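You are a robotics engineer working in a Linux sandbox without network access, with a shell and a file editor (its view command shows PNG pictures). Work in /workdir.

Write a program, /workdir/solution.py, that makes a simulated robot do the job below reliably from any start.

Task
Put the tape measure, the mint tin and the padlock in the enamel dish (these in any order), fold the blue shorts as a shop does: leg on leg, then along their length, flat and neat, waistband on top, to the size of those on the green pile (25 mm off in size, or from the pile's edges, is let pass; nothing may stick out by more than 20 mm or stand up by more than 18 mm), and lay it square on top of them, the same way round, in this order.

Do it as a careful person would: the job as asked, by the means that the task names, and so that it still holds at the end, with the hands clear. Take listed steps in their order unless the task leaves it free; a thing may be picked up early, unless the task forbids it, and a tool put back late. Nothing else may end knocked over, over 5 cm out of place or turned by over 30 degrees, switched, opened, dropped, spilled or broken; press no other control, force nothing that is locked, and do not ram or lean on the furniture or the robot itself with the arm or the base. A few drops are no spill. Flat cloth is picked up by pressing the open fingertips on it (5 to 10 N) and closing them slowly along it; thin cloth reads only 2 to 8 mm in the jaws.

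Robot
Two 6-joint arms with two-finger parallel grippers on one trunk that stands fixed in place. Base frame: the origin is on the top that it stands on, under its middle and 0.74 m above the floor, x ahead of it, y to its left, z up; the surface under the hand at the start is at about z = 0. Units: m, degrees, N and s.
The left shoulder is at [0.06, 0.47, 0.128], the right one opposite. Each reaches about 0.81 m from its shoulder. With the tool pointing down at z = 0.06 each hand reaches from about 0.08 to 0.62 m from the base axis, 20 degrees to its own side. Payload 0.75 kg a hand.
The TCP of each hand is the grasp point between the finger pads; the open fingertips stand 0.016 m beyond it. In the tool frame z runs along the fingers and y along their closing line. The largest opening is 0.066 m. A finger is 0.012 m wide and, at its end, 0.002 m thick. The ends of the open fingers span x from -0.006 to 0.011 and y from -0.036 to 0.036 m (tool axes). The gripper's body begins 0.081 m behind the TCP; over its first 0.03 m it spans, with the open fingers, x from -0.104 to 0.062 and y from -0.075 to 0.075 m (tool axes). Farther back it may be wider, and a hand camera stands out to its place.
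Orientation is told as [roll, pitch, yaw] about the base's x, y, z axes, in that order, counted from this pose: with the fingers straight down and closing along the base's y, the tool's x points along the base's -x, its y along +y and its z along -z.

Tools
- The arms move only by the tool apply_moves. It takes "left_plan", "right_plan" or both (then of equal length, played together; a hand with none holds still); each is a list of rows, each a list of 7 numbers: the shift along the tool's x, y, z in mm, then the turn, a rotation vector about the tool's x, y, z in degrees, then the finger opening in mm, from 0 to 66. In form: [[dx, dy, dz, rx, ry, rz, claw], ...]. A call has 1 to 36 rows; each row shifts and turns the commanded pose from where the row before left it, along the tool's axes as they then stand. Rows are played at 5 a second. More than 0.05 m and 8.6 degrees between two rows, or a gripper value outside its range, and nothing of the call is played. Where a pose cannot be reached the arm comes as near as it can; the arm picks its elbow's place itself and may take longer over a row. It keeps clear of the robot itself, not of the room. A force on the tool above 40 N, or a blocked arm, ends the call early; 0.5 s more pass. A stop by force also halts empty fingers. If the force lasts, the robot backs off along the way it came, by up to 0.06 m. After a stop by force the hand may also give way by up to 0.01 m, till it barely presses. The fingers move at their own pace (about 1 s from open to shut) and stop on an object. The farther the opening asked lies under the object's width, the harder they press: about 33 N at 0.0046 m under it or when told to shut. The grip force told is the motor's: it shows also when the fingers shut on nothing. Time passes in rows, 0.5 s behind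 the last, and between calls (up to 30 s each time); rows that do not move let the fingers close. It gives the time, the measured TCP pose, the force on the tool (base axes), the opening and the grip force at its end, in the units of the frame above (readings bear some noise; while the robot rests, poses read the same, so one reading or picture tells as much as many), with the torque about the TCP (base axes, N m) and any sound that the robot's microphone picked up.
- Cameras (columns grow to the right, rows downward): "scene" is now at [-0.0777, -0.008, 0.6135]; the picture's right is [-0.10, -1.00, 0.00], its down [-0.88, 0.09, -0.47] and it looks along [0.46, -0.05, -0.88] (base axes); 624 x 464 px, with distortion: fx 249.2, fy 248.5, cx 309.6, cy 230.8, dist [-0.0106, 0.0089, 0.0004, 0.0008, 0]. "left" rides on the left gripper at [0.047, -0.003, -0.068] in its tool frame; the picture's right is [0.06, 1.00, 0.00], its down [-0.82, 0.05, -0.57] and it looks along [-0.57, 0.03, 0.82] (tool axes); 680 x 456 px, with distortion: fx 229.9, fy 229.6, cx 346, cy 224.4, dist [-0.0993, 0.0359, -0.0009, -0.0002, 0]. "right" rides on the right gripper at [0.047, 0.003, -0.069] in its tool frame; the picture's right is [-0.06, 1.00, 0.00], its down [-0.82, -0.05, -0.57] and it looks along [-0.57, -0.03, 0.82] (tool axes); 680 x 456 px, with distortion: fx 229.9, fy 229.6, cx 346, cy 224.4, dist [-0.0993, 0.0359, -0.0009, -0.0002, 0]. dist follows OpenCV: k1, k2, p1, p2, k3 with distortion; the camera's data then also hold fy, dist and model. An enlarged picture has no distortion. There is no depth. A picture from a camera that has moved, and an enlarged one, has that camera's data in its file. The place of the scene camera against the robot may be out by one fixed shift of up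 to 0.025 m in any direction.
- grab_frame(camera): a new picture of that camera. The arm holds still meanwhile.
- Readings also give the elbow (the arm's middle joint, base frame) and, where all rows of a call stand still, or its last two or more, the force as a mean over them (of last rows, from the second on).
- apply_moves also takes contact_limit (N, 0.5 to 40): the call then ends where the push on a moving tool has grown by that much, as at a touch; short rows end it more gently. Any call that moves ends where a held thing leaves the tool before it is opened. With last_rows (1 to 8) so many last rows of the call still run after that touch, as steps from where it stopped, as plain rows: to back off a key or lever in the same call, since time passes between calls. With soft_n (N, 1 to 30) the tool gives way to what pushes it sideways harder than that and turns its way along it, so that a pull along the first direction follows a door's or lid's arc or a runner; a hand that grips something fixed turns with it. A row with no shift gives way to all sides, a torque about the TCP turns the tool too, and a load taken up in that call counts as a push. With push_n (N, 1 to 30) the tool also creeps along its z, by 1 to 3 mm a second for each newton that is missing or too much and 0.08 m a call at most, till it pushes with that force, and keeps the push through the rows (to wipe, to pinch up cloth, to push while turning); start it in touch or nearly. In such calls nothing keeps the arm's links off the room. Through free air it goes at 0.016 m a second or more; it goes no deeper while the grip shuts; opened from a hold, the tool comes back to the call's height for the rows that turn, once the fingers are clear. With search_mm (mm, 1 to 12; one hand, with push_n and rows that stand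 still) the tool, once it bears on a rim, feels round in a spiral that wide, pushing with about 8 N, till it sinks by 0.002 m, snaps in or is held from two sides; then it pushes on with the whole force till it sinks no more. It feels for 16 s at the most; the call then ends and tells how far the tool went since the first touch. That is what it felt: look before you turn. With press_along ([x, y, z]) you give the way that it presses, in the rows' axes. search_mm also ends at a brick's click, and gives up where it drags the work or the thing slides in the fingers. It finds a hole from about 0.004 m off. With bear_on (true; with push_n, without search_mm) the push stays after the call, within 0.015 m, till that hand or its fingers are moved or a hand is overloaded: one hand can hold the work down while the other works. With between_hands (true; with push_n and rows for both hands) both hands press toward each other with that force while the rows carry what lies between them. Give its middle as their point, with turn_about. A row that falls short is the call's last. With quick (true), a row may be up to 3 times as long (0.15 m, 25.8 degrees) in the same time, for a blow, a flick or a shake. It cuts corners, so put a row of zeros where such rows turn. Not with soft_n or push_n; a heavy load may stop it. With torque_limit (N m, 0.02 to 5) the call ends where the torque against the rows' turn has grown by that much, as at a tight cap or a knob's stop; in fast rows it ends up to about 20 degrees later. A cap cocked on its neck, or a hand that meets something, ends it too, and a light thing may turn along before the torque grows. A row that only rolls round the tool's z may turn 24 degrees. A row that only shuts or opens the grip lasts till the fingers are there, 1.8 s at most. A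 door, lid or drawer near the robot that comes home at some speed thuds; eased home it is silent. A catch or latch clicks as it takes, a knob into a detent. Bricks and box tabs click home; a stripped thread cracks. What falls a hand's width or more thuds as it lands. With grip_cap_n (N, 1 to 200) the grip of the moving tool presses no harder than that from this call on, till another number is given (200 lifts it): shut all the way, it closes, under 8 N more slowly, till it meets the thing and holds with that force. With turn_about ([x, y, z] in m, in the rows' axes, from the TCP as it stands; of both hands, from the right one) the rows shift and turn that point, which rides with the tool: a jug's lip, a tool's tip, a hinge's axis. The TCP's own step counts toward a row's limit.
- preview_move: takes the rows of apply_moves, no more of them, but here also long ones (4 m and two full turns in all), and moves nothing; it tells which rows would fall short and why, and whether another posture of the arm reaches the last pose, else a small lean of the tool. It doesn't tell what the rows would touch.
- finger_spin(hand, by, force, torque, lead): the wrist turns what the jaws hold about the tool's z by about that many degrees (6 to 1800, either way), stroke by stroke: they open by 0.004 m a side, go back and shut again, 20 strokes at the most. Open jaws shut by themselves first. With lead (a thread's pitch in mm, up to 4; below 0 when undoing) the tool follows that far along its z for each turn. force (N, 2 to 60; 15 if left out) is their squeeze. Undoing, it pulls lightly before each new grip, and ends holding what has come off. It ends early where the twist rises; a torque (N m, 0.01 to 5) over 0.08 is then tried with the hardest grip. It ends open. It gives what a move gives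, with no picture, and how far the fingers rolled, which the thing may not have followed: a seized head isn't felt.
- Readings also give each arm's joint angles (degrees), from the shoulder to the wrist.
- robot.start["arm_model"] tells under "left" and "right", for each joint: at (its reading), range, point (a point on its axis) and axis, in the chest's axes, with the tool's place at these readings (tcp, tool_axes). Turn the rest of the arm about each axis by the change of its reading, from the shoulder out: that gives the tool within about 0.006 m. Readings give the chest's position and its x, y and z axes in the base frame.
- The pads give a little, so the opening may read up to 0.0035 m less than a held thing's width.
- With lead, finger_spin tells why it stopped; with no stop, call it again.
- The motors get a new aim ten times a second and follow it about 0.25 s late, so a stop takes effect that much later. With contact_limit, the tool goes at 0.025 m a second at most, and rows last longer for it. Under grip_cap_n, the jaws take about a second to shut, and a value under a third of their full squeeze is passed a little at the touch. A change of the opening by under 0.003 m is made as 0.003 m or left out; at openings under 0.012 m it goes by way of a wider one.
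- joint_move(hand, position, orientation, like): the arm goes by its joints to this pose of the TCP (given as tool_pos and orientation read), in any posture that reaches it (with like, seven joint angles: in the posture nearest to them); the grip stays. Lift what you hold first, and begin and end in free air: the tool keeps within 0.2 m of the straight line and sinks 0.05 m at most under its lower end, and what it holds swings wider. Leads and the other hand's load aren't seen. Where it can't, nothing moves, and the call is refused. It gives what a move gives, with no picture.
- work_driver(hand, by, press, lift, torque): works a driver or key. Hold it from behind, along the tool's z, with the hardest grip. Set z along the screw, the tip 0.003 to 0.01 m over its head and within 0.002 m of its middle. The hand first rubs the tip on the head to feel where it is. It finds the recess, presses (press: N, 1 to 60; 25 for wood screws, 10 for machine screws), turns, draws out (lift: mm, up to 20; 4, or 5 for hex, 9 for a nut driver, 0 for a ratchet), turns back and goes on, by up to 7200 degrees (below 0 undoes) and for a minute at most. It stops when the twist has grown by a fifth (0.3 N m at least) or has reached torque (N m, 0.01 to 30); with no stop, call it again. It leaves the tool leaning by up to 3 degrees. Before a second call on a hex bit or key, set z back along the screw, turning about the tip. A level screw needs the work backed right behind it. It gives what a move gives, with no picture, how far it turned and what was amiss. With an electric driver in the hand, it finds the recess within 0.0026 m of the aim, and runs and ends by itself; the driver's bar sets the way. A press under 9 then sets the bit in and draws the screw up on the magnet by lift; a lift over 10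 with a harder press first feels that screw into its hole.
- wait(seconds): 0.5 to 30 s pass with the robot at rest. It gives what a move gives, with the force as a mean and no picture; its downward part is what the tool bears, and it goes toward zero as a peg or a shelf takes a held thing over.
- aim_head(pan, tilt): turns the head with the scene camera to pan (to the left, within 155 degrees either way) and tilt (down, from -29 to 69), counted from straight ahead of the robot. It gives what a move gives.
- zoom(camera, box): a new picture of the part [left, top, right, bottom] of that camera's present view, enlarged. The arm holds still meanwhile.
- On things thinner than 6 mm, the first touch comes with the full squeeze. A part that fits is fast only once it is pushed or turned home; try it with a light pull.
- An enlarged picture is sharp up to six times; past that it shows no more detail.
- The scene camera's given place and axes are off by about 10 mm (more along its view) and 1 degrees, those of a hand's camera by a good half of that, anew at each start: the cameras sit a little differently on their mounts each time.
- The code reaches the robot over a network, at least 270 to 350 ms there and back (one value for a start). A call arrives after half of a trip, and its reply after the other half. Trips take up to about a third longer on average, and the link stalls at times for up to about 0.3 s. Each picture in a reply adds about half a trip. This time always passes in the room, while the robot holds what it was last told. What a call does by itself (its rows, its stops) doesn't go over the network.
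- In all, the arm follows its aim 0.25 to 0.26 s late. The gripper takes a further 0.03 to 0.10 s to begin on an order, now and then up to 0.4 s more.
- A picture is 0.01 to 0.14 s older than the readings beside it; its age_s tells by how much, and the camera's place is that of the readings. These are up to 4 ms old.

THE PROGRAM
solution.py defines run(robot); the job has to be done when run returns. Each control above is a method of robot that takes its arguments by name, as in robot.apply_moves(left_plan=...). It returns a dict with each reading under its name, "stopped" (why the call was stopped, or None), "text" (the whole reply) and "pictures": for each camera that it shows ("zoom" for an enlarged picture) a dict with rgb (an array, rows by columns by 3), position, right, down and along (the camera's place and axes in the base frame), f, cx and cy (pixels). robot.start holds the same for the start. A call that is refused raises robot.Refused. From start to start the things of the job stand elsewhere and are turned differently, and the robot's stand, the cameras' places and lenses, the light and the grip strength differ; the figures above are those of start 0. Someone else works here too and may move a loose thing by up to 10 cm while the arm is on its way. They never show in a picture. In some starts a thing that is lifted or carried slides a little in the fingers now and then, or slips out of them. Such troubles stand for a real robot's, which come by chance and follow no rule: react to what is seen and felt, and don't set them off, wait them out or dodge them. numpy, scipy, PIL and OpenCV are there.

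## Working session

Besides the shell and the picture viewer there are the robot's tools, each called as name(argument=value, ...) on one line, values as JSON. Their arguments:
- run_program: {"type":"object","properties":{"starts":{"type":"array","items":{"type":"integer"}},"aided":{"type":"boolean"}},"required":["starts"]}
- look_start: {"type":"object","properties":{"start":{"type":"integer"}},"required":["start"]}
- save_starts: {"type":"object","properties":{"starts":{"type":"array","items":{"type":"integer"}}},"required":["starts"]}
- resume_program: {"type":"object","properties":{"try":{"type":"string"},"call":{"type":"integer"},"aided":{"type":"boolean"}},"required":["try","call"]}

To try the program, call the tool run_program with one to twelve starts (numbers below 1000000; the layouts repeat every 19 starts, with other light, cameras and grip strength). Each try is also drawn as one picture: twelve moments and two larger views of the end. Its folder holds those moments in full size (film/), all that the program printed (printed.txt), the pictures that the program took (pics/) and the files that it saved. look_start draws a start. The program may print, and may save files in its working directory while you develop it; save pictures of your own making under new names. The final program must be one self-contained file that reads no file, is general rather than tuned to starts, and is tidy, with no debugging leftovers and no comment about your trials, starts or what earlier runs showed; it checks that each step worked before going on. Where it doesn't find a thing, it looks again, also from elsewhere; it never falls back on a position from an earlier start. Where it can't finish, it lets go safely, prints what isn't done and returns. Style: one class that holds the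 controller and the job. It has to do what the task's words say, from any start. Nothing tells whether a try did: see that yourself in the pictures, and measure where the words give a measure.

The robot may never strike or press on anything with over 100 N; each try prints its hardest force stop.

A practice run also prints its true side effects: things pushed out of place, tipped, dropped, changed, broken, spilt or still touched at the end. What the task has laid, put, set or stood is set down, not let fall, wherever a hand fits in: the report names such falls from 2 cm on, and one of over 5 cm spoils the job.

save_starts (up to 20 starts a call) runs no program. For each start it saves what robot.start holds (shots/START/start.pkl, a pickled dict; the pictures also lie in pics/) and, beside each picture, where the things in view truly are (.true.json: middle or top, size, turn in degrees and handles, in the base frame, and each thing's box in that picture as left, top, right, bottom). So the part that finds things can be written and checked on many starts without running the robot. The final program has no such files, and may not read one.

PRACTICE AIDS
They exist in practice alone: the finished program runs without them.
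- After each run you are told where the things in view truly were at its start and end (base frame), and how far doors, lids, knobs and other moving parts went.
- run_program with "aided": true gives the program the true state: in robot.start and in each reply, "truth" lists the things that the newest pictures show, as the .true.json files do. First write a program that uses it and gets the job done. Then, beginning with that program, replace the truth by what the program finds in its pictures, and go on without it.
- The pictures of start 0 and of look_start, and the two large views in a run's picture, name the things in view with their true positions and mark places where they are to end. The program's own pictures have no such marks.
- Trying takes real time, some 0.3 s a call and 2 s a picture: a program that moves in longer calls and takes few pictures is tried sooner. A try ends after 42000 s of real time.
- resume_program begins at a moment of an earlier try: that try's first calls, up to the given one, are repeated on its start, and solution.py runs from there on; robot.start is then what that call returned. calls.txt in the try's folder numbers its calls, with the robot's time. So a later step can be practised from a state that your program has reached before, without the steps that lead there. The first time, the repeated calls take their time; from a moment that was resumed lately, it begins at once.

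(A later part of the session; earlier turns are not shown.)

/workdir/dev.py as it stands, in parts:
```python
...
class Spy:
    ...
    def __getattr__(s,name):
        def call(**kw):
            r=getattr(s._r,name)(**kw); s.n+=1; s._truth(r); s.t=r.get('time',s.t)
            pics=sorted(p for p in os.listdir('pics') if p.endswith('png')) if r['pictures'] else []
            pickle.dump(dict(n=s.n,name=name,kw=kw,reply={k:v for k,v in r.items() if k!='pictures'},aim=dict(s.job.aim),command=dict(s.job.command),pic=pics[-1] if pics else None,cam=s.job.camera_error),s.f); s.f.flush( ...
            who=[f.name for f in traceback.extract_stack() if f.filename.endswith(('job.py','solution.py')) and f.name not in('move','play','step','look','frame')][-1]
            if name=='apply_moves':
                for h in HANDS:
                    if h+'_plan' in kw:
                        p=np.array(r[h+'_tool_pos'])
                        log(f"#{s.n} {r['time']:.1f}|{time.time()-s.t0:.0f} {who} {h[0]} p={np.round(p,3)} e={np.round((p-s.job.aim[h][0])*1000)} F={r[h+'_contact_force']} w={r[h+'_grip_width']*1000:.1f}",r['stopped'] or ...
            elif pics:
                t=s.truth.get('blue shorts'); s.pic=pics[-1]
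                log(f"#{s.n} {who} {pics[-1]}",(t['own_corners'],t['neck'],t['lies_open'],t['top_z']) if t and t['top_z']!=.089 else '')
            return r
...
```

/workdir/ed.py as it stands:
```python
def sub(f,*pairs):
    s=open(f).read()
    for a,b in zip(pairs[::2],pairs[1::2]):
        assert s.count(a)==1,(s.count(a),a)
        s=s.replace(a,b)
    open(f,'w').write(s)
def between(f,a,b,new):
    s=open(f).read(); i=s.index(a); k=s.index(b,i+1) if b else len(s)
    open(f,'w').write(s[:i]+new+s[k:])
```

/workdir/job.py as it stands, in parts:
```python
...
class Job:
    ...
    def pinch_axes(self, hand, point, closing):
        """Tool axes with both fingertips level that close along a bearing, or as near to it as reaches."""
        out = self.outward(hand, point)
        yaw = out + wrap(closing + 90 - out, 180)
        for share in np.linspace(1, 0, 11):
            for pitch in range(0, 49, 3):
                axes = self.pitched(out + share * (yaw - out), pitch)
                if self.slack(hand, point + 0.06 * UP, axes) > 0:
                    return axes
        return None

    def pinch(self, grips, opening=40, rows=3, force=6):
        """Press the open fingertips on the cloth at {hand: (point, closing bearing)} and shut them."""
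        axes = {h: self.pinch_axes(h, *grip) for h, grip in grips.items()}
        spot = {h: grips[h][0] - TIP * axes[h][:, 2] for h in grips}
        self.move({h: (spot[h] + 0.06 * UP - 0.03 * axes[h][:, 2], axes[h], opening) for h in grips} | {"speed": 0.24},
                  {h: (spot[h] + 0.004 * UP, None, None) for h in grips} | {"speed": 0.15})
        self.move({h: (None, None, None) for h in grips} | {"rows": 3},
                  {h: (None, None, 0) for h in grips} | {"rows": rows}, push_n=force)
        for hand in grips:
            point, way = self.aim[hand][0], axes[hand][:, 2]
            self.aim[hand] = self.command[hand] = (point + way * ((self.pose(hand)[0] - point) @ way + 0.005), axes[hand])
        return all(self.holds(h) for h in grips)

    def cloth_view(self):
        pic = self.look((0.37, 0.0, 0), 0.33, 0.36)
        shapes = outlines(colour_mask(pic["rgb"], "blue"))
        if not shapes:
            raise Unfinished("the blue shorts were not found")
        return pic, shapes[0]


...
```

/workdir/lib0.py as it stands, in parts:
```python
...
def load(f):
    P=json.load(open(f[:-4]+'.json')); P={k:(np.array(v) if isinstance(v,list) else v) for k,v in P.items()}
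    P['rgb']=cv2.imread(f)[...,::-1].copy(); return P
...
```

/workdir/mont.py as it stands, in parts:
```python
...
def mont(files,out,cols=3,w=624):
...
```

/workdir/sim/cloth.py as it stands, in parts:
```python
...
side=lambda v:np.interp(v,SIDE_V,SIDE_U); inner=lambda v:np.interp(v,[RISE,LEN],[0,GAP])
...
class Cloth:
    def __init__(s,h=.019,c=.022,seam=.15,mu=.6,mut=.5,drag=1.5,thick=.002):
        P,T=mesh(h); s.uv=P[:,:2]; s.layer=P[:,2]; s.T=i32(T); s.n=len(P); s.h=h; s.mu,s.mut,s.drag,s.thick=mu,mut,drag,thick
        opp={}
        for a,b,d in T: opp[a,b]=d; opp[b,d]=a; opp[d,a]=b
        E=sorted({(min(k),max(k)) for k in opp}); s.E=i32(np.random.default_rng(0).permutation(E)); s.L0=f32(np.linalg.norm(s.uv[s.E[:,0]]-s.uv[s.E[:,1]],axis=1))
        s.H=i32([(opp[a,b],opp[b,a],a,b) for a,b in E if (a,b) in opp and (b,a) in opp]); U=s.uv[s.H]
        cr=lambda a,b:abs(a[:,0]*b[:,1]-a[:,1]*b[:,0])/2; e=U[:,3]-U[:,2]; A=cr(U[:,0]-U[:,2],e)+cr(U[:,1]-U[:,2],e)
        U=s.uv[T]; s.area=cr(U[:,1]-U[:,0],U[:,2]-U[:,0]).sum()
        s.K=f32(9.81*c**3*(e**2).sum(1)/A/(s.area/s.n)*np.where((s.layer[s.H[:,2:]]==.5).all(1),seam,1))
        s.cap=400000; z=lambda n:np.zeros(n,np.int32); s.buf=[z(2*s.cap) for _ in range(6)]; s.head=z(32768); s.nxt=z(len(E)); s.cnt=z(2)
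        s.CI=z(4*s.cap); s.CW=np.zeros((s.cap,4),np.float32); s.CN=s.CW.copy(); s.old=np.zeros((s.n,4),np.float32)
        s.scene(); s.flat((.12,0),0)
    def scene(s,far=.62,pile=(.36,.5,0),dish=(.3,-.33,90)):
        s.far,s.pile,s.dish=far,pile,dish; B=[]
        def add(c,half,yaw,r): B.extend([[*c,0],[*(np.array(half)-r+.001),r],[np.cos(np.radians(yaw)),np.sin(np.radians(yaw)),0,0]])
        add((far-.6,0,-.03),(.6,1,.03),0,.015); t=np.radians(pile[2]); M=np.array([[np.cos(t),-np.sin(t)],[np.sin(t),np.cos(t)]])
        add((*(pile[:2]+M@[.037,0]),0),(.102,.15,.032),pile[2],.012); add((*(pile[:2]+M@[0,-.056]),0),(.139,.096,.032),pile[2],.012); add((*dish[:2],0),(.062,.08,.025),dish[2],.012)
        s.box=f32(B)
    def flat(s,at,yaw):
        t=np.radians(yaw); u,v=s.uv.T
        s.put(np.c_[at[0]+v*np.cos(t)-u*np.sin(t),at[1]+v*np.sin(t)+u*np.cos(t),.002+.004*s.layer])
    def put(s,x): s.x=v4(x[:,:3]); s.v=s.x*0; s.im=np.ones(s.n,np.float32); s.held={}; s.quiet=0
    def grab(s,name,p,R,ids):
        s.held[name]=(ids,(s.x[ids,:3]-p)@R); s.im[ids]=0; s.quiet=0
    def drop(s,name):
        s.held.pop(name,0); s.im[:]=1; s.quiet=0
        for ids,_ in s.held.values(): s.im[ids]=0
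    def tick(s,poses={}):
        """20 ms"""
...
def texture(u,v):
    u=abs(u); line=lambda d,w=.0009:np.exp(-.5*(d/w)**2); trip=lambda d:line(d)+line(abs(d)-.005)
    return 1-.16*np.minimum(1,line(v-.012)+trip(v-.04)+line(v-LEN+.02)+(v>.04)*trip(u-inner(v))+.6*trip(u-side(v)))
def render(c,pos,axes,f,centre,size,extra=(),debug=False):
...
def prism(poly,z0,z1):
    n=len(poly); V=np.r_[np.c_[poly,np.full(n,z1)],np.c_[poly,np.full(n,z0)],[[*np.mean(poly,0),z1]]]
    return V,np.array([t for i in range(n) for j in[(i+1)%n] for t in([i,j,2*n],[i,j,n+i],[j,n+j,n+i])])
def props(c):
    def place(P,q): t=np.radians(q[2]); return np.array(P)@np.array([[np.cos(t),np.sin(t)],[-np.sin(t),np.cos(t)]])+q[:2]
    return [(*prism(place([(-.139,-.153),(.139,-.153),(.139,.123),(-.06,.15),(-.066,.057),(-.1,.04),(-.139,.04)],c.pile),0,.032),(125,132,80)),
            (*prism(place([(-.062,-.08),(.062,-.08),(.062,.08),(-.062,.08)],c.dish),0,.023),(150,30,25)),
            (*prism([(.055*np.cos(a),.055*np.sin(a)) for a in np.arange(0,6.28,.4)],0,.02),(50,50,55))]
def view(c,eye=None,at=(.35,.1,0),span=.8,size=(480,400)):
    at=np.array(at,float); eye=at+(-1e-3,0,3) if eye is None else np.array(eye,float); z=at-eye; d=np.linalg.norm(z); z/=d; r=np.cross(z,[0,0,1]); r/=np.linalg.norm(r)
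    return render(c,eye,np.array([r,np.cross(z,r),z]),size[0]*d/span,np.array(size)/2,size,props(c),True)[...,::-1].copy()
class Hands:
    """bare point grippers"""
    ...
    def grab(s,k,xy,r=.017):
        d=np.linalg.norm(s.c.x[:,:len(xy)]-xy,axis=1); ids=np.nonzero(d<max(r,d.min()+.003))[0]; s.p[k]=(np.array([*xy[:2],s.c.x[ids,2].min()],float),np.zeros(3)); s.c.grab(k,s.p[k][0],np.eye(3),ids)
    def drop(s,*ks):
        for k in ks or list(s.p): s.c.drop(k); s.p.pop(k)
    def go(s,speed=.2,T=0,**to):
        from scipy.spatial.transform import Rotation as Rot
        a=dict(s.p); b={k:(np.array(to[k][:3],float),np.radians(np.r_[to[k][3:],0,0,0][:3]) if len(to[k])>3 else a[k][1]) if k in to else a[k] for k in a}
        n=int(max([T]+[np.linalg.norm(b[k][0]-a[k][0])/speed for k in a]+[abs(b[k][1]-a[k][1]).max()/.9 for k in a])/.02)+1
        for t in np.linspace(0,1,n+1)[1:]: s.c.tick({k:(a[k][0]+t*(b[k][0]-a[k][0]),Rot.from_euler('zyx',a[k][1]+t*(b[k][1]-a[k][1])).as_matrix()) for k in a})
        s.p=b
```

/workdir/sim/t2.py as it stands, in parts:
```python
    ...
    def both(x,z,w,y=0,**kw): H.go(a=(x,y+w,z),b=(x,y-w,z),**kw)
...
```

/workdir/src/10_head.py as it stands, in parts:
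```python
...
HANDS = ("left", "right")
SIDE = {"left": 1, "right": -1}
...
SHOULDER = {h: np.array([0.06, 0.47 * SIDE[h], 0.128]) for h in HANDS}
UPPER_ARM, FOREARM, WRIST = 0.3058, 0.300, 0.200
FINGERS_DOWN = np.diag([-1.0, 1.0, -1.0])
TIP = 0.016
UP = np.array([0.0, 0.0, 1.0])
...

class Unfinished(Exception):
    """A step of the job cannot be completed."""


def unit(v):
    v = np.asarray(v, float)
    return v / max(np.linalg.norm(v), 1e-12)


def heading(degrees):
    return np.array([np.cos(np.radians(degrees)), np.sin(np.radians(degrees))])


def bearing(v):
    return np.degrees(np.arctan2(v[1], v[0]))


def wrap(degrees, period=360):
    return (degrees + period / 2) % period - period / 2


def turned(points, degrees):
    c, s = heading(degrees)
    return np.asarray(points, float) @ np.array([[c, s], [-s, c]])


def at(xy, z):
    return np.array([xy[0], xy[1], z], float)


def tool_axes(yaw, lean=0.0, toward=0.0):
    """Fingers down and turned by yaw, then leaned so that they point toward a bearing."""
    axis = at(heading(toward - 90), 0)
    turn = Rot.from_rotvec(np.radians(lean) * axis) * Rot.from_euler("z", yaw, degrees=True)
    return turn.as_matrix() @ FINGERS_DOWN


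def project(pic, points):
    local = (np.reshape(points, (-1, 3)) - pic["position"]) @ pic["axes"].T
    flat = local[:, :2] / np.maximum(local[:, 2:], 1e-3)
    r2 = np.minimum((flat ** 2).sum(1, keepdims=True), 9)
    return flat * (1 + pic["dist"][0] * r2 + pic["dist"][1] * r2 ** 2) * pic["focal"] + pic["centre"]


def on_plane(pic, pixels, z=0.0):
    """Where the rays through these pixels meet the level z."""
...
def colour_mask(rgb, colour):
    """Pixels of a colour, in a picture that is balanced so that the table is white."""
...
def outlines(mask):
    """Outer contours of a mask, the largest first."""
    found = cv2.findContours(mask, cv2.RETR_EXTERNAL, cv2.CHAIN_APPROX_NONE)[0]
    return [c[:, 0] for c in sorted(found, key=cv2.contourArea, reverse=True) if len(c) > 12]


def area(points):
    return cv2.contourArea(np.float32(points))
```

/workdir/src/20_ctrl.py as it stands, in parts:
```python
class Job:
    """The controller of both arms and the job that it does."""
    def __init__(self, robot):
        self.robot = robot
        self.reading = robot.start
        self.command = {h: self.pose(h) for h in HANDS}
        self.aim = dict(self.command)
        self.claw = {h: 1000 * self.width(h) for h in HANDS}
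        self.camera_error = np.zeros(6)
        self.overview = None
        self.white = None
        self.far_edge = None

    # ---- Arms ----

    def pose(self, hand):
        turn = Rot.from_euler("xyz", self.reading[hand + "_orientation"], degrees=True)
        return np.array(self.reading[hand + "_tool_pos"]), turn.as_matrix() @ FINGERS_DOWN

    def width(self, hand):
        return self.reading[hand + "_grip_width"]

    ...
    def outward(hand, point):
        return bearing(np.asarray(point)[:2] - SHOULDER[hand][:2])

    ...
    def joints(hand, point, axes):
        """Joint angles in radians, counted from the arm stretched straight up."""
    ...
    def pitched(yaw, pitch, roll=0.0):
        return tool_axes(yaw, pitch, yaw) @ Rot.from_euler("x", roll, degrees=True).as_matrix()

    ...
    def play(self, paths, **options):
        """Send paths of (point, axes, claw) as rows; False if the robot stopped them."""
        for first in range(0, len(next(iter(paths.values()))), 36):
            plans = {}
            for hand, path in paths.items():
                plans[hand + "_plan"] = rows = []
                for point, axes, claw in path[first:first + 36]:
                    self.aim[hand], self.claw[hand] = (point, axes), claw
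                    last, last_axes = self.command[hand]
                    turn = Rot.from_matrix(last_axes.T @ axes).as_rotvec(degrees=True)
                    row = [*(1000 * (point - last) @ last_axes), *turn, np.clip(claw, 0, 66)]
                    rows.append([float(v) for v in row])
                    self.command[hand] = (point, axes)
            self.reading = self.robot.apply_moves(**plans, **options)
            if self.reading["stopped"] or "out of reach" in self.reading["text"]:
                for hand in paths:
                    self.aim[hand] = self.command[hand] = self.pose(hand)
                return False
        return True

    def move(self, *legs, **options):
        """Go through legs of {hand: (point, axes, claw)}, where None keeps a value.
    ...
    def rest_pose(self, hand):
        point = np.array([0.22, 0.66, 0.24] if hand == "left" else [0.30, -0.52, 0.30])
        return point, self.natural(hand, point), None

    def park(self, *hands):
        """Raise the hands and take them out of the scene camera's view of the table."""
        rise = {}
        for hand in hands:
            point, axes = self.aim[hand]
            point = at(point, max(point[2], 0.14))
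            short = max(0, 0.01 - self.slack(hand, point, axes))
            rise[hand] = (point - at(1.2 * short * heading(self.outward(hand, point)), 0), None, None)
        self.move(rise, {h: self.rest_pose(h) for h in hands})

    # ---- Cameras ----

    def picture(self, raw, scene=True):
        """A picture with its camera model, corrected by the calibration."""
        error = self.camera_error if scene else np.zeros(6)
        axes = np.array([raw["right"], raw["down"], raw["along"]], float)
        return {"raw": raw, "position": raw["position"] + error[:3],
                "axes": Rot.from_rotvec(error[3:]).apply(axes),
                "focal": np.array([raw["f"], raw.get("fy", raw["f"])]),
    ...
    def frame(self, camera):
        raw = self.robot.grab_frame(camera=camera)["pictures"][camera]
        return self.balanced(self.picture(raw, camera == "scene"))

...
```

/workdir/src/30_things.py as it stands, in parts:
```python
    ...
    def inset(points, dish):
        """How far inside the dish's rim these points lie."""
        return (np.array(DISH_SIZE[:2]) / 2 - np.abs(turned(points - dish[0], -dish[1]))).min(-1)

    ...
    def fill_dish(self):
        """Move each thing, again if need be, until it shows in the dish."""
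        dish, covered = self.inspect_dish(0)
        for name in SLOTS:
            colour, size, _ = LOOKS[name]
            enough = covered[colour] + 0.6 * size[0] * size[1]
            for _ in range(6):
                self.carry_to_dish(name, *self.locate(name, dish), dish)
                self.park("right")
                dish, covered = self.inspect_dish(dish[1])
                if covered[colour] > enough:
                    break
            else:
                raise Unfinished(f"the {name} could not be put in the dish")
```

View /workdir/v/a.png

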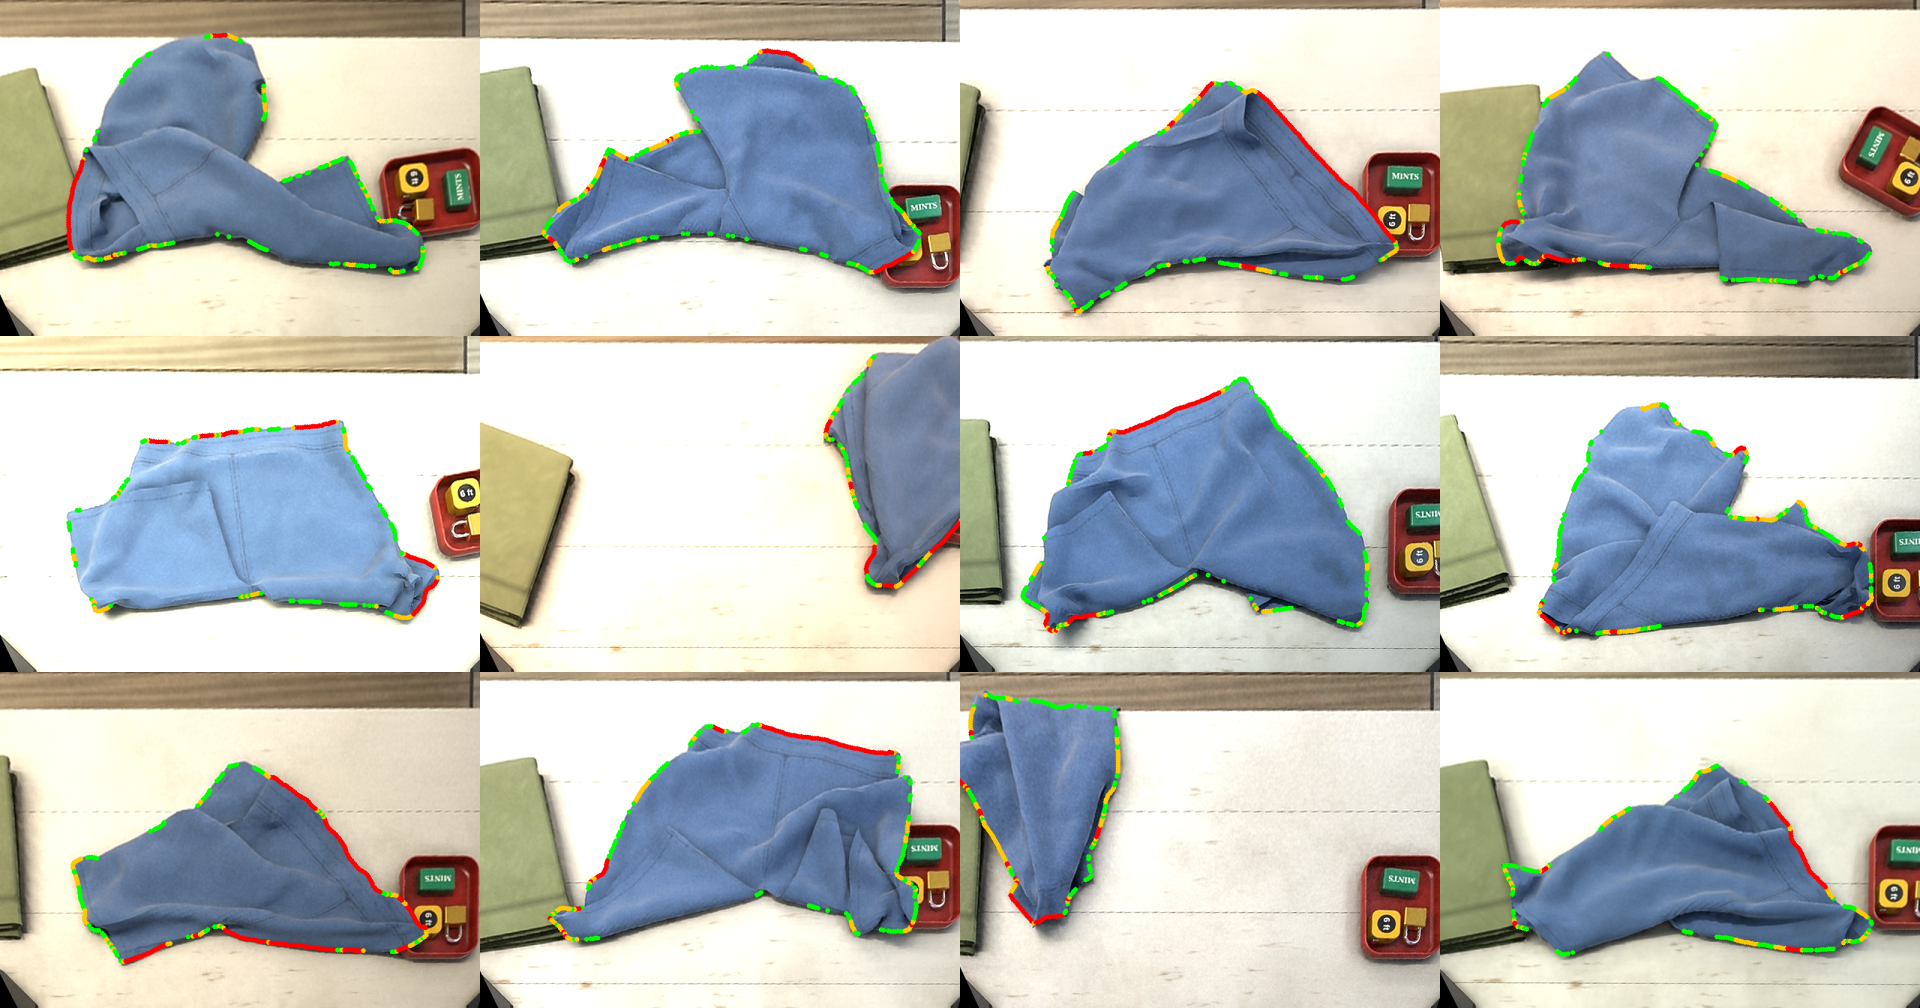

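```bash
cd /workdir && python3 - <<'E'
from ed import *
sub('src/10_head.py','from scipy.spatial.transform','from scipy.spatial import cKDTree\nfrom scipy.spatial.transform',
'''

class Unfinished(Exception):
    """A step of the job cannot be completed."""
''','''
# Outlines of the shorts, counted from the middle of the waist: along the legs, and to the left.
SIDE_SEAM = np.array([(0, 0.187), (0.045, 0.187), (0.085, 0.212), (0.16, 0.244), (0.22, 0.263),
                      (0.278, 0.278), (0.36, 0.293), (0.48, 0.308)])
INSEAM = np.array([(0.48, 0.05), (0.29, 0)])
LEG_ON_LEG = np.vstack([SIDE_SEAM, INSEAM, (0, 0)])
FLAT = np.vstack([LEG_ON_LEG[:-1], LEG_ON_LEG[-3::-1] * (1, -1)])
FOLDED_LENGTH = 0.278
FOLDED = np.array([(0, 0), (0, 0.193), (0.045, 0.193), (0.083, 0.212), (0.088, 0.315), (0.22, 0.298),
                   (FOLDED_LENGTH, 0.280), (FOLDED_LENGTH, 0)])
PILE_TOP = 0.032
EDGE_STEP = 0.004


class Unfinished(Exception):
    """A step of the job cannot be completed."""


class Setback(Exception):
    """A move with the cloth went wrong, and it has to be looked at again."""
''',
'''def area(points):
    return cv2.contourArea(np.float32(points))
''','''def area(points):
    return cv2.contourArea(np.float32(points))


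def centroid(outline):
    moments = cv2.moments(np.float32(outline) * 1000)
    return np.array([moments["m10"], moments["m01"]]) / max(moments["m00"], 1) / 1000


def depth_in(outline, point):
    """How far a point lies inside an outline; negative outside it."""
    return cv2.pointPolygonTest(np.float32(outline), (float(point[0]), float(point[1])), True)


def distance(a, b):
    return np.linalg.norm(np.subtract(a, b), axis=-1)


def placed(points, place):
    """Points of a thing's own frame in the base frame; place is its origin and turn."""
    return place[0] + turned(points, place[1])


def within(points, place):
    return turned(np.subtract(points, place[0]), -place[1])


def resampled(outline):
    """An outline as evenly spaced points, counterclockwise."""
    closed = np.vstack([outline, outline[:1]])
    run = np.r_[0, np.cumsum(distance(closed[1:], closed[:-1]))]
    points = np.array([np.interp(np.arange(0, run[-1], EDGE_STEP), run, c) for c in closed.T]).T
    return points if cv2.contourArea(np.float32(points), True) > 0 else points[::-1]


def inward(edge, span):
    """For each point of an edge, the direction into the shape."""
    chord = np.roll(edge, -span, 0) - np.roll(edge, span, 0)
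    return turned(chord / np.maximum(distance(chord, 0), 1e-9)[:, None], 90)


def corner_near(edge, guess, outward, radius=0.06):
    """The point of an edge, near a guess, that lies farthest toward a bearing."""
    gap = distance(edge, guess)
    near = edge[gap <= max(radius, gap.min())]
    return near[np.argmax(near @ heading(outward))]


def fit_shape(edge, shape):
    """The place of a shape that suits an edge best, and the widest gaps that remain."""
    model = resampled(shape)
    model_tree, edge_tree = cKDTree(model), cKDTree(edge)
    fits = []
    for yaw in range(-180, 180, 45):
        place = centroid(edge) - turned(centroid(model), yaw), yaw
        for _ in range(16):
            (out, nearest), (back, seen) = model_tree.query(within(edge, place)), edge_tree.query(placed(model, place))
            gaps, own, real = np.r_[out, back], np.r_[model[nearest], model], np.r_[edge, edge[seen]]
            weight = 1 / (0.005 + gaps)
            own_mean, real_mean = weight @ own / weight.sum(), weight @ real / weight.sum()
            m = (own - own_mean).T * weight @ (real - real_mean)
            yaw = bearing((m[0, 0] + m[1, 1], m[0, 1] - m[1, 0]))
            place = real_mean - turned(own_mean, yaw), yaw
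        fits.append((gaps.mean(), place, np.percentile(gaps, 97)))
    return min(fits, key=lambda fit: fit[0])[1:]


def dragged(place, grip, path):
    """Where the folded shorts come to lie if their point grip is pulled along a path."""
    arm = grip - centroid(FOLDED)
    trail = (arm @ arm + 0.11 ** 2) / np.linalg.norm(arm)
    point, yaw = placed(grip, place), place[1]
    for goal in path:
        lag = np.radians(wrap(bearing(goal - point) - bearing(arm) - yaw))
        yaw += np.degrees(lag - 2 * np.arctan(np.tan(lag / 2) * np.exp(-distance(goal, point) / trail)))
        point = goal
    return point - turned(grip, yaw), yaw
''')
sub('src/20_ctrl.py','''        self.white = None
        self.far_edge = None
''','''        self.far_edge = None
        self.dish = None
        self.pile = None
''')
between('src/20_ctrl.py','    def park(self','    # ---- Cameras','''    def leaving(self, hands):
        """The legs in which the hands let go of any cloth and rise."""
        loosen, rise = {}, {}
        for hand in hands:
            if self.holds(hand):
                loosen |= {hand: (None, None, 30), "rows": 3}
            point, axes = self.aim[hand]
            point = at(point, max(point[2], 0.14))
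            short = max(0, 0.01 - self.slack(hand, point, axes))
            rise[hand] = (point - at(1.2 * short * heading(self.outward(hand, point)), 0), None, None)
        return [loosen, rise] if loosen else [rise]

    def park(self, *hands):
        """Raise the hands and take them out of the scene camera's view of the table."""
        self.move(*self.leaving(hands), {h: self.rest_pose(h) for h in hands})

''')
sub('src/30_things.py','''                raise Unfinished(f"the {name} could not be put in the dish")
''','''                raise Unfinished(f"the {name} could not be put in the dish")
        self.dish = dish
''')
E
cat ed.py; grep -n -A3 "def park" src/20_ctrl.py; sed -n '/def park/,/def picture/p' src/20_ctrl.py
cat > src/40_cloth.py <<'E'
    # ---- Handling cloth ----

    def holds(self, hand):
        return self.claw[hand] == 0 and self.width(hand) > 0.0006

    def tip(self, hand):
        point, axes = self.aim[hand]
        return point + TIP * axes[:, 2]

    def floor(self, point):
        """The height of what the cloth lies on at a point."""
        return PILE_TOP if depth_in(placed(FOLDED, self.pile), point) > -0.008 else 0.0

    def can_pinch(self, hand, point):
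        """Whether a point is within reach, on the table and clear of the dish and the robot."""
        return (0.14 < distance(point, SHOULDER[hand][:2]) < 0.735 and 0.05 < point[0] < self.far_edge - 0.015
                and distance(point, 0) > 0.11 and self.inset(point, self.dish) < -0.025)

    def reaching(self, hand, tip, yaw):
        """The pose with the fingertips at a point, leaning outward no more than it takes."""
        out = self.outward(hand, tip)
        poses = []
        for lean in range(15, 126, 3):
            axes = tool_axes(yaw, lean, out)
            poses.append((tip - TIP * axes[:, 2], axes))
            if self.slack(hand, *poses[-1]) > 0.003 and self.joints(hand, *poses[-1])[4] < np.radians(118):
                return poses[-1]
        return max(poses, key=lambda pose: self.slack(hand, *pose))

    def yaw(self, hand):
        """The turn of a hand about the vertical, apart from its lean."""
        quaternion = Rot.from_matrix(self.aim[hand][1] @ FINGERS_DOWN).as_quat()
        return wrap(2 * bearing(quaternion[[3, 2]]))

    def carry(self, *stops, speed=0.22):
        """Take the held cloth through stops of {hand: (fingertip point, yaw)}."""
        legs = [{h: (*self.reaching(h, np.array(tip, float), yaw), None) for h, (tip, yaw) in stop.items()}
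                | {"speed": speed} for stop in stops]
        self.move(*legs)
        if self.reading["stopped"] or not all(self.holds(h) for h in stops[0]):
            raise Setback(self.reading["stopped"] or "the cloth slipped")

    def pinch_axes(self, hand, point, closing, least):
        """Tool axes with both fingertips level that close along a bearing, or as near to it as reaches."""
        out = self.outward(hand, point)
        yaw = out + wrap(closing + 90 - out, 180)
        for share in np.linspace(1, 0, 11):
            for pitch in range(least, 49, 3):
                axes = self.pitched(out + share * (yaw - out), pitch)
                if self.slack(hand, point - TIP * axes[:, 2], axes) > 0.004:
                    return axes
        raise Setback("the cloth is out of reach")

    def pinch(self, grips, opening=30, thickness=0.002):
        """Press the open fingertips on the cloth at {hand: (point, closing bearing)} and shut them."""
        points = [grips[h][0] if h in grips else self.tip(h)[:2] for h in HANDS]
        least = int(np.clip(250 * (0.32 - distance(*points)), 0, 39))
        for _ in range(2):
            above, down = {}, {}
            for hand, (point, closing) in grips.items():
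                tip = at(point, self.floor(point) + thickness)
                axes = self.pinch_axes(hand, tip, closing, least)
                above[hand] = (tip + 0.05 * UP - 0.05 * axes[:, 2], axes, opening)
                down[hand] = (tip - (TIP + 0.003) * axes[:, 2], None, None)
            if not self.move(*self.leaving(grips), above | {"speed": 0.24}, down | {"speed": 0.14}):
                raise Setback("the way to the cloth was blocked")
            self.move({h: (None, None, None) for h in grips} | {"rows": 3},
                      {h: (None, None, 0) for h in grips} | {"rows": 3}, push_n=6)
            for hand in grips:
                point, axes = self.aim[hand]
                sunk = (self.pose(hand)[0] - point) @ axes[:, 2] + 0.005
                self.aim[hand] = self.command[hand] = (point + sunk * axes[:, 2], axes)
            grips = {h: grip for h, grip in grips.items() if not self.holds(h)}
            if not grips:
                return
            opening += 20
        raise Setback("the fingers came up empty")

    def set_down(self):
        """Bring whatever cloth is still held to the middle of the table and let go of it."""
        holding = [h for h in HANDS if self.holds(h) and self.tip(h)[2] > 0.07]
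        free = [h for h in HANDS if h not in holding]
        if free:
            self.park(*free)
        if holding:
            apart = 0.11 if len(holding) == 2 else 0
            for route in ([(0.42, apart, 0.55)], [(0.30, apart, 0.25), (0.20, 0.16, 0.04)]):
                self.move(*[{h: (*self.reaching(h, np.array([x, 0.02 + y * SIDE[h], z]), -90 * SIDE[h]), None)
                             for h in holding} for x, y, z in route])
            self.park(*holding)

    # ---- Seeing cloth ----

    @staticmethod
    def edge_in(pic, colour, height):
        """The outline of the largest patch of a colour, taken to lie at a height."""
        shapes = outlines(colour_mask(pic["rgb"], colour))
        if not shapes or area(shapes[0]) < 400:
            return None
        return resampled(ndimage.gaussian_filter1d(on_plane(pic, shapes[0], height), 1.2, axis=0, mode="wrap"))

    def survey(self, height=0.005):
        """The outline of the blue shorts."""
        for look in range(2):
            edge = self.edge_in(self.frame("scene"), "blue", height)
            if edge is not None:
                low, high = edge.min(0) - 0.04, edge.max(0) + 0.04
                edge = self.edge_in(self.look(at((low + high) / 2, height), *(high - low) / 2), "blue", height)
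            if edge is not None:
                return edge
            self.park(*HANDS)
        raise Unfinished("the blue shorts were not found")

    def find_pile(self):
        """The place of the green pile, from the far and near rims of its silhouette."""
        for look in range(2):
            pic = self.look((0.37, 0.50, 0), 0.25, 0.33) if look == 0 else self.frame("scene")
            shapes = outlines(colour_mask(pic["rgb"], "olive"))
            if shapes and area(on_plane(pic, shapes[0])) > 0.6 * area(FOLDED):
                break
        else:
            raise Unfinished("the green pile was not found")
        ways = heading(np.arange(0, 360, 10))
        reach = np.minimum(*[(on_plane(pic, shapes[0], z) @ ways).max(0) for z in (0.004, PILE_TOP - 0.003)])
        (origin, yaw), _ = fit_shape(resampled(on_plane(pic, shapes[0], PILE_TOP / 2)), FOLDED)
        fit = least_squares(lambda p: (placed(FOLDED, (p[:2], p[2])) @ ways).max(0) - reach, [*origin, yaw],
                            loss="soft_l1", f_scale=0.003, x_scale=[0.01, 0.01, 3])
        self.pile = fit.x[:2], fit.x[2]

    @staticmethod
    def stitching(pic, edge, deep):
        """How clearly the waistband's two rows of stitches run beside each point of an edge."""
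        shade = np.log(cv2.GaussianBlur(pic["raw"]["rgb"].astype(np.float32).mean(2), (0, 0), 0.9) + 5)
        strip = np.array([[(a, b) for b in np.arange(-0.021, 0.022, 0.0015)] for a in np.arange(0, 0.070, 0.001)])
        best = np.zeros(len(edge))
        for turn in (-14, -7, 0, 7, 14):
            across = turned(deep, turn)
            grid = edge[:, None, None] + np.einsum("abk,nkj->nabj", strip, np.stack([across, turned(across, 90)], 1))
            pixels = project(pic, np.insert(grid, 2, 0.005, axis=3))
            tone = ndimage.map_coordinates(shade, pixels.T[::-1], order=1, mode="nearest").reshape(grid.shape[:3])
            tone = ndimage.uniform_filter1d(tone, 5, axis=2)
            before, after = np.roll(tone, 3, 1), np.roll(tone, -3, 1)
            groove = np.clip(np.minimum(before, after) - tone, -0.01, 0.04)
            groove[ndimage.maximum_filter1d(abs(before - after), 7, axis=1) > 0.22] = -0.01
            line = ndimage.maximum_filter1d(groove, 3, axis=1).mean(2)
            line -= np.maximum(np.median(line[:, 8:64], axis=1), 0)[:, None]
            second = ndimage.maximum_filter1d(line, 13, axis=1)
            best = np.maximum(best, np.minimum(line[:, 9:26], second[:, 39:56]).max(1))
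        return best

    def find_waistband(self, edge):
        """The two ends of the waistband, where it runs along the outline."""
        score, deep = np.zeros(len(edge)), inward(edge, 5)
        unseen = edge[:, 0] > max([0] + [self.tip(h)[0] + 0.12 for h in HANDS if self.holds(h)])
        while unseen.sum() > 12:
            rest = edge[unseen]
            first = rest[np.argmax(rest[:, 1])]
            part = unseen & (abs(edge - first) < (0.26, 0.26)).all(1)
            covered = np.vstack([edge[part], edge[part] + 0.06 * deep[part]])
            low, high = covered.min(0) - 0.02, covered.max(0) + 0.02
            score[part] = self.stitching(self.look(at((low + high) / 2, 0), *(high - low) / 2), edge[part], deep[part])
            unseen &= ~part
        total = np.cumsum(np.tile(np.minimum(score, 0.016) - 0.009, 2))
        runs = [(total[i + n] - total[i], i, n) for i in range(len(edge)) for n in range(10, min(110, len(edge)))]
        merit, first, count = max(runs)
        if merit < 0.15:
            return None
        ends = edge[first], edge[(first + count) % len(edge)]
        along = bearing(ends[1] - ends[0])
        return corner_near(edge, ends[0], along - 140), corner_near(edge, ends[1], along - 40)

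    # ---- Spreading ----

    def lane(self):
        """The middle of the free strip of table between the dish and the pile."""
        rim = resampled(placed(FOLDED, self.pile))
        return float(np.clip(rim[rim[:, 0] > min(0.38, rim[:, 0].mean()), 1].min() - 0.30, 0.0, 0.06))

    def abreast(self, x, z, span):
        return {h: ((x, self.lane() + SIDE[h] * span / 2, z), -90 * SIDE[h]) for h in HANDS}

    def hang(self):
        """Raise both hands and part them until the cloth is nearly taut; gives its span and drop."""
        x, z = 0.40, 0.52
        span = distance(self.tip("left"), self.tip("right")) - 0.02
        rise = [{h: (at(self.tip(h), 0.16), self.yaw(h)) for h in HANDS}]
        for _ in range(4):
            self.carry(*rise, self.abreast(x, z, span))
            rise = []
            pic = self.frame("scene")
            across, drops = np.linspace(-0.4, 0.4, 41) * span, np.arange(0, z, 0.003)
            pixels = project(pic, [(x, self.lane() + y, z - drop) for y in across for drop in drops])
            blue = ndimage.map_coordinates(colour_mask(pic["rgb"], "blue"), pixels.T[::-1], order=0)
            blue = blue.reshape(len(across), -1)
            sag = np.maximum(drops[blue.argmax(1)] - 0.01, 0)
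            length = (np.hypot(span / 2 + across, sag) + np.hypot(span / 2 - across, sag)).max()
            slack, span = length - span, min(length, 0.66)
            if slack < 0.04 or length > span:
                break
        return span, drops[blue.any(0)].max(initial=0.2)

    def lay_out(self, span, drop):
        """Sweep the hanging cloth onto the table, drawing it toward the robot."""
        near = 0.145
        far = min(0.66, near + drop + 0.16)
        self.carry(self.abreast(far, drop + 0.02, span), self.abreast(far - 0.05, drop - 0.02, span),
                   self.abreast(far - 0.13, drop - 0.045, span), self.abreast(near + 0.09, 0.10, span),
                   self.abreast(near, 0.015, min(span, 0.56)))

    def grip_inside(self, edge, index, depth=0.022):
        deep = inward(edge, 8)[index]
        return edge[index] + depth * deep, bearing(deep)

    def pinch_widest(self, edge):
        """Take a heap by two points that lie far apart, or else bring it to the middle."""
        grips = [self.grip_inside(edge, i, 0.03) for i in range(0, len(edge), 3)]
        options = {h: [g for g in grips if self.can_pinch(h, g[0])] for h in HANDS}
        pairs = [(distance(a[0], b[0]) + a[0][1] - b[0][1], a, b) for a in options["left"] for b in options["right"]
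                 if a[0][1] - b[0][1] > 0.12]
        if pairs:
            _, left, right = max(pairs, key=lambda pair: pair[0])
            self.pinch({"left": (left[0], 0), "right": (right[0], 0)}, 44, 0.010)
            return
        hand = max(HANDS, key=lambda h: len(options[h]))
        if not options[hand]:
            raise Unfinished("the blue shorts lie out of reach")
        self.pinch({hand: min(options[hand], key=lambda grip: distance(grip[0], (0.3, 0)))}, 44, 0.010)
        self.carry({hand: (at(self.tip(hand), 0.3), self.yaw(hand))})
        raise Setback("the shorts lay off to one side")

    def pinch_apex(self, edge):
        """Move the nearer hand to the part of the cloth that lies farthest from both."""
        for index in np.argsort(-edge[:, 0]):
            grip = self.grip_inside(edge, index)
            hand = min(HANDS, key=lambda h: distance(self.tip(h)[:2], grip[0]))
            if self.can_pinch(hand, grip[0]):
                return self.pinch({hand: grip}, 40, 0.004)
        raise Setback("the cloth is out of reach")

    def pinch_ends(self, ends):
        """Take both ends of a run of the outline, if the hands reach them."""
        along = bearing(ends[1] - ends[0])
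        points = [ends[0] + turned((0.014, 0.018), along), ends[1] + turned((-0.014, 0.018), along)]
        grips = {h: (p, along + 90) for h, p in zip(HANDS, sorted(points, key=lambda p: -p[1]))}
        if not all(self.can_pinch(h, grips[h][0]) for h in HANDS):
            return False
        self.pinch(grips)
        return True

    def spread(self, edge):
        """One round of taking a better hold, shaking the shorts out and laying them down."""
        ends = self.find_waistband(edge)
        if not (ends and distance(*ends) > 0.22 and self.pinch_ends(ends)):
            if all(self.holds(h) for h in HANDS):
                self.pinch_apex(edge)
            else:
                self.pinch_widest(edge)
        self.lay_out(*self.hang())
E
sh build.sh
cat > sim/fake.py <<'E'
"""Stand-in robot over the local cloth model."""
import sys,json; sys.path[:0]=['/workdir','/workdir/sim']
from cloth import *
import cloth as CL
from job import *
from mont import mont
cv2.setNumThreads(1)
LAY={int(k):v for k,v in json.load(open('/workdir/layouts.json')).items() if v['pile']}
CAM=json.load(open('/workdir/runs/007_start9/pics/019_scene.json'))
def boxmesh(p,R,lo,hi):
    V,T=prism([(lo[0],lo[1]),(hi[0],lo[1]),(hi[0],hi[1]),(lo[0],hi[1])],lo[2],hi[2]); return p+V@R.T,np.r_[T,[[4,5,6],[4,6,7]]],(45,45,50)
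def rod(a,b,r):
    z=unit(b-a); x=unit(np.cross(z,[.01,.02,1])); return boxmesh(a,np.c_[x,np.cross(z,x),z],(-r,-r,0),(r,r,distance(a,b)))
BODY=np.array([(x,y,-.081) for x in np.linspace(-.104,.062,6) for y in np.linspace(-.075,.075,5) if abs(y)<.04 or abs(x)<.04])
class Fake:
    class Refused(Exception): pass
    def __init__(s,layout,seed=0,**kw):
        s.rng=np.random.default_rng(seed); L=LAY[layout]; s.c=Cloth(**kw); s.c.scene(L['far'] or .605,tuple(L['pile']),tuple(L['dish'])); s.L=L
        s.t=0; s.notes=[]; s.claw={h:66. for h in HANDS}; s.layers={h:0 for h in HANDS}; s.uv={}; s.film=[]; s.slip=None; s.noise=.002
        j=Job.__new__(Job); s.P={h:j.rest_pose(h)[:2] for h in HANDS}; s.start=s.reply(); s.off={h:s.rng.normal(0,s.noise,3)*(1,1,0) for h in HANDS}
    def job(s,cls=Job):
        j=cls(s); j.overview=j.frame('scene'); j.far_edge=s.c.far; d=s.c.dish; j.dish=(np.array(d[:2]),d[2]+90); p=s.c.pile
        j.pile=(p[:2]-turned((.139,.155),p[2]),p[2]); return j
    def note(s,m):
        if not any(n.split(' ',1)[1]==m and s.t-float(n.split()[0])<4 for n in s.notes): s.notes.append(f'{s.t:.0f} {m}')
    def reply(s,stopped=None,text=''):
        r=dict(stopped=stopped,text=text,time=s.t,pictures={})
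        for h in HANDS:
            p,R=s.P[h]; r[h+'_tool_pos']=list(p); r[h+'_orientation']=list(Rot.from_matrix(R@FINGERS_DOWN).as_euler('xyz',degrees=True))
            r[h+'_grip_width']=max(s.claw[h]/1000,.0013*s.layers[h]); r[h+'_contact_force']=[0,0,0]
        return r
    def tips(s): return {h:(p+TIP*R[:,2]+s.off[h],R) for h,(p,R) in s.P.items()}
    def idle(s,T):
        for _ in range(int(T/.02)): s.c.tick(s.tips())
        s.t+=T
    def ground(s,p):
        q=s.c.pile; return .032 if depth_in(placed(FOLDED-(.139,.155),(np.array(q[:2]),q[2])),p)>-.003 else .025 if Job.inset(p[:2],(np.array(s.c.dish[:2]),s.c.dish[2]+90))>0 else 0. if p[0]<s.c.far else -.7
    def links(s,h):
        p,R=s.P[h]; q=Job.joints(h,p,R); return SHOULDER[h],SHOULDER[h]+UPPER_ARM*np.r_[np.sin(q[1])*heading(np.degrees(q[0])),np.cos(q[1])],p-WRIST*R[:,2],p-.09*R[:,2]
    def check(s):
        text=''; pts={}
        for h in HANDS:
            p,R=s.P[h]; q=np.degrees(Job.joints(h,p,R))
            if Job.slack(h,p,R)<-.011: s.note(h+' out of reach'); text='out of reach'
            if q[4]>126 or q[1]>81.2: s.note(f'{h} joint limit {"bend" if q[4]>126 else "lift"}')
            if abs(wrap(q[3]+q[5]))>150 and abs(q[3])<90: s.note(h+' roll limit')
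            B=p+BODY@R.T
            if any(b[2]<s.ground(b)+.003 for b in B[B[:,2]<.04]): s.note(h+' body hits ground')
            t=p+TIP*R[:,2]
            if t[2]<s.ground(t)-.004: s.note(h+' tip hits ground')
            L=s.links(h); A=np.vstack([np.linspace(a,b,8) for a,b in zip(L,L[1:])]); pts[h]=np.r_[np.c_[A,np.full(len(A),.035)],np.c_[B,np.full(len(B),.012)],[[*t,.01]]]
            if (distance(pts[h][:,:2],0)-pts[h][:,3]).min()<.04: s.note(h+' near post')
        a,b=pts.values()
        if (distance(a[:,None,:3],b[None,:,:3])-a[:,3:]-b[:,3]).min()<.005: s.note('arms collide')
        return text
    def grasp(s,h,opening):
        c=s.c; p,R=s.tips()[h]; d=c.x[:,:3]-p; y=unit(R[:2,1]); a=d[:,:2]@y; b=d[:,:2]@turned(y,90)
        cand=np.nonzero((abs(a)<max(.014,opening*.0004))&(abs(b)<.013)&(d[:,2]>-.012)&(c.im>0))[0]; cand=cand[np.argsort(np.hypot(a[cand],.6*b[cand]))]; groups=[]
        for i in cand:
            g=[g for g in groups if distance(c.uv[g[0]],c.uv[i])<.042 and c.layer[g[0]]==c.layer[i] and (np.sign(c.uv[g[0],0])*np.sign(c.uv[i,0])>=0)]
            if not g: groups.append([i])
            elif len(g[0])<2: g[0].append(i)
        groups=sorted(groups,key=lambda g:-c.x[g[0],2])[:10]; s.layers[h]=max(sum(c.layer[g[0]]!=.5 for g in groups),len(groups)>0)
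        if groups:
            ids=np.concatenate(groups); c.grab(h,p,R,ids); s.uv[h]=sorted({(int(round(c.uv[g[0],0]*25))*4,int(round(c.uv[g[0],1]*25))*4) for g in groups})
    def apply_moves(s,left_plan=None,right_plan=None,push_n=None,**kw):
        plans={h:p for h,p in zip(HANDS,(left_plan,right_plan)) if p}; text=''; s.idle(.16); opening=dict(s.claw); stopped=None
        if push_n:
            for h in plans:
                p,R=s.P[h]; t=p+TIP*R[:,2]; s.P[h]=(p+R[:,2]*min(.08,(t[2]-s.ground(t)-.004)/-R[2,2]),R)
            s.t+=1.5
        for rows in zip(*plans.values()):
            A=dict(s.P)
            for r in rows:
                if np.linalg.norm(r[:3])>50 or np.linalg.norm(r[3:6])>8.6 or not 0<=r[6]<=66: raise s.Refused(str(r))
            for t in np.arange(1,11)/10:
                for h,r in zip(plans,rows): s.P[h]=(A[h][0]+A[h][1]@r[:3]*t/1000,A[h][1]@Rot.from_rotvec(np.array(r[3:6])*t,degrees=True).as_matrix())
                s.c.tick(s.tips())
            s.t+=.2; text=s.check() or text
            for h,r in zip(plans,rows):
                if r[6]<3<=s.claw[h]: s.grasp(h,opening[h])
                if r[6]>8 and s.layers[h]: s.c.drop(h); s.layers[h]=0
                s.claw[h]=r[6]
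            if len(s.c.held)==2:
                c=s.c; st=distance(c.x[c.E[:,0]],c.x[c.E[:,1]])/c.L0; k=np.sort(st)[-25]
                if k>1.10: s.note('taut')
                if k>1.25: s.note('OVERSTRETCH'); s.slip=(0,'left')
            if s.slip and s.t>s.slip[0] and s.layers[s.slip[1]] and s.P[s.slip[1]][0][2]>.06:
                s.c.drop(s.slip[1]); s.layers[s.slip[1]]=0; s.slip=None; stopped='the held thing left the tool'; break
        s.idle(.66); r=s.reply(stopped,text)
        if push_n:
            for h in plans: r[h+'_tool_pos']=list(s.P[h][0]-.005*s.P[h][1][:,2])
        return r
    def shot(s,name,f,centre,size):
        s.idle(.16); ex=props(s.c)
        for h in HANDS:
            p,R=s.P[h]; L=s.links(h); ex+=[rod(a,b,.028) for a,b in zip(L,L[1:])]+[boxmesh(p,R,(-.04,-.075,-.11),(.06,.075,-.081)),boxmesh(p,R,(-.007,-.008-s.claw[h]/2000,-.081),(.009,.008+s.claw[h]/2000,.012))]
        rgb=render(s.c,np.array(CAM['position']),np.array([CAM[k] for k in('right','down','along')]),f,centre,size,ex)
        rgb=np.clip(rgb+s.rng.normal(0,1.5,(*rgb.shape[:2],1)),0,255).astype(np.uint8); s.idle(.3); r=s.reply()
        r['pictures'][name]={k:np.array(CAM[k]) for k in('position','right','down','along')}|dict(rgb=rgb,f=f,cx=centre[0],cy=centre[1]); s.last=rgb; return r
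    def grab_frame(s,camera): return s.shot(camera,CAM['f'],np.array([CAM['cx'],CAM['cy']]),(624,464))
    def zoom(s,camera,box):
        w,h=box[2]-box[0],box[3]-box[1]; k=min(624/w,464/h); return s.shot('zoom',CAM['f']*k,(np.array([CAM['cx'],CAM['cy']])-box[:2])*k,(int(w*k),int(h*k)))
    def snap(s,text='',y=.03,span=.85):
        im=view(s.c,at=(.36,y,0),span=span,size=(400,290))
        for i,t in enumerate(f'{s.t:.0f}s {text}'.split('\n')): cv2.putText(im,t,(3,13+14*i),0,.45,(255,255,255) if i==0 else (0,0,200))
        s.film.append(im)
    def heap(s,seed):
        import os; f=f'/workdir/sim/heaps/{seed}.npy'; c=s.c
        if not os.path.exists(f):
            g=np.random.default_rng(seed); keep=c.far,c.pile,c.dish; c.scene(.9,(5,5,0),(5,-5,0)); c.flat((0.1,0),0); H=Hands(c)
            p=c.x[g.integers(c.n),:2] if seed%2 else c.point(g.normal(0,.05),g.normal(.25,.04))[:2]; H.grab('a',p); H.go(.5,a=(.3,0,.75)); H.go(T=1)
            H.go(.4,a=(*g.normal((.3,0),.03),.2)); H.drop(); H.go(T=1.5); os.makedirs('/workdir/sim/heaps',exist_ok=True); x=c.x[:,:3].copy(); x[:,:2]=turned(x[:,:2]-x[:,:2].mean(0),g.uniform(0,360)); np.save(f,x); c.scene(*keep)
        c.put(np.load(f)+at(s.L['heap'],.001))
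E
cd sim && python3 - <<'E'
import sys; sys.path.insert(0,'..')
from ed import *
sub('cloth.py',"return 1-.16*np.minimum(1,line(v-.012)+trip(v-.04)+line(v-LEN+.02)+(v>.04)*trip(u-inner(v))+.6*trip(u-side(v)))","return 1-.08*np.minimum(1,(line(v-.015)+trip(v-.045))*(np.sin(u*250)>-.5)+line(v-LEN+.016)+(v>.045)*(v<RISE)*line(u-.003))",'seam=.15','seam=0')
E
cat > u1.py <<'E'
from fake import *
from multiprocessing import Pool
import traceback
def run(k):
    r=Fake(list(LAY)[k%len(LAY)],k); r.heap(k); j=r.job(); r.snap(str(k)); out='-'
    try:
        for n in range(8):
            edge=j.survey(); place,mis=fit_shape(edge,FLAT)
            if n: r.snap(f'fit {mis:.3f}\nL{r.uv.get("left")}\nR{r.uv.get("right")}')
            if mis<.035: out=n; break
            if n==7: break
            try: j.spread(edge)
            except Setback as e: r.note(str(e)); j.set_down()
    except Exception: traceback.print_exc()
    print(k,out,round(r.t),r.notes,flush=True)
    return r.film+[r.film[0]*0]*(8-len(r.film))
mont(sum(Pool(2).map(run,range(int(sys.argv[1]),int(sys.argv[2])),1),[]),'/workdir/v/a.png',8,250)
E
export OMP_NUM_THREADS=1 OPENBLAS_NUM_THREADS=1; time python3 u1.py 0 4
```

```text
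def sub(f,*pairs):
    s=open(f).read()
    for a,b in zip(pairs[::2],pairs[1::2]):
        assert s.count(a)==1,(s.count(a),a)
        s=s.replace(a,b)
    open(f,'w').write(s)
def between(f,a,b,new):
    s=open(f).read(); i=s.index(a); k=s.index(b,i+1) if b else len(s)
    open(f,'w').write(s[:i]+new+s[k:])
125:    def park(self, *hands):
126-        """Raise the hands and take them out of the scene camera's view of the table."""
127-        self.move(*self.leaving(hands), {h: self.rest_pose(h) for h in hands})
128-
    def park(self, *hands):
        """Raise the hands and take them out of the scene camera's view of the table."""
        self.move(*self.leaving(hands), {h: self.rest_pose(h) for h in hands})

    # ---- Cameras ----

    def picture(self, raw, scene=True):
1 - 139 ['92 taut', '131 taut', '135 taut']
Still running in the background as job /tmp/bash_jobs.1000/2139416dce97 (pid 3640).
```

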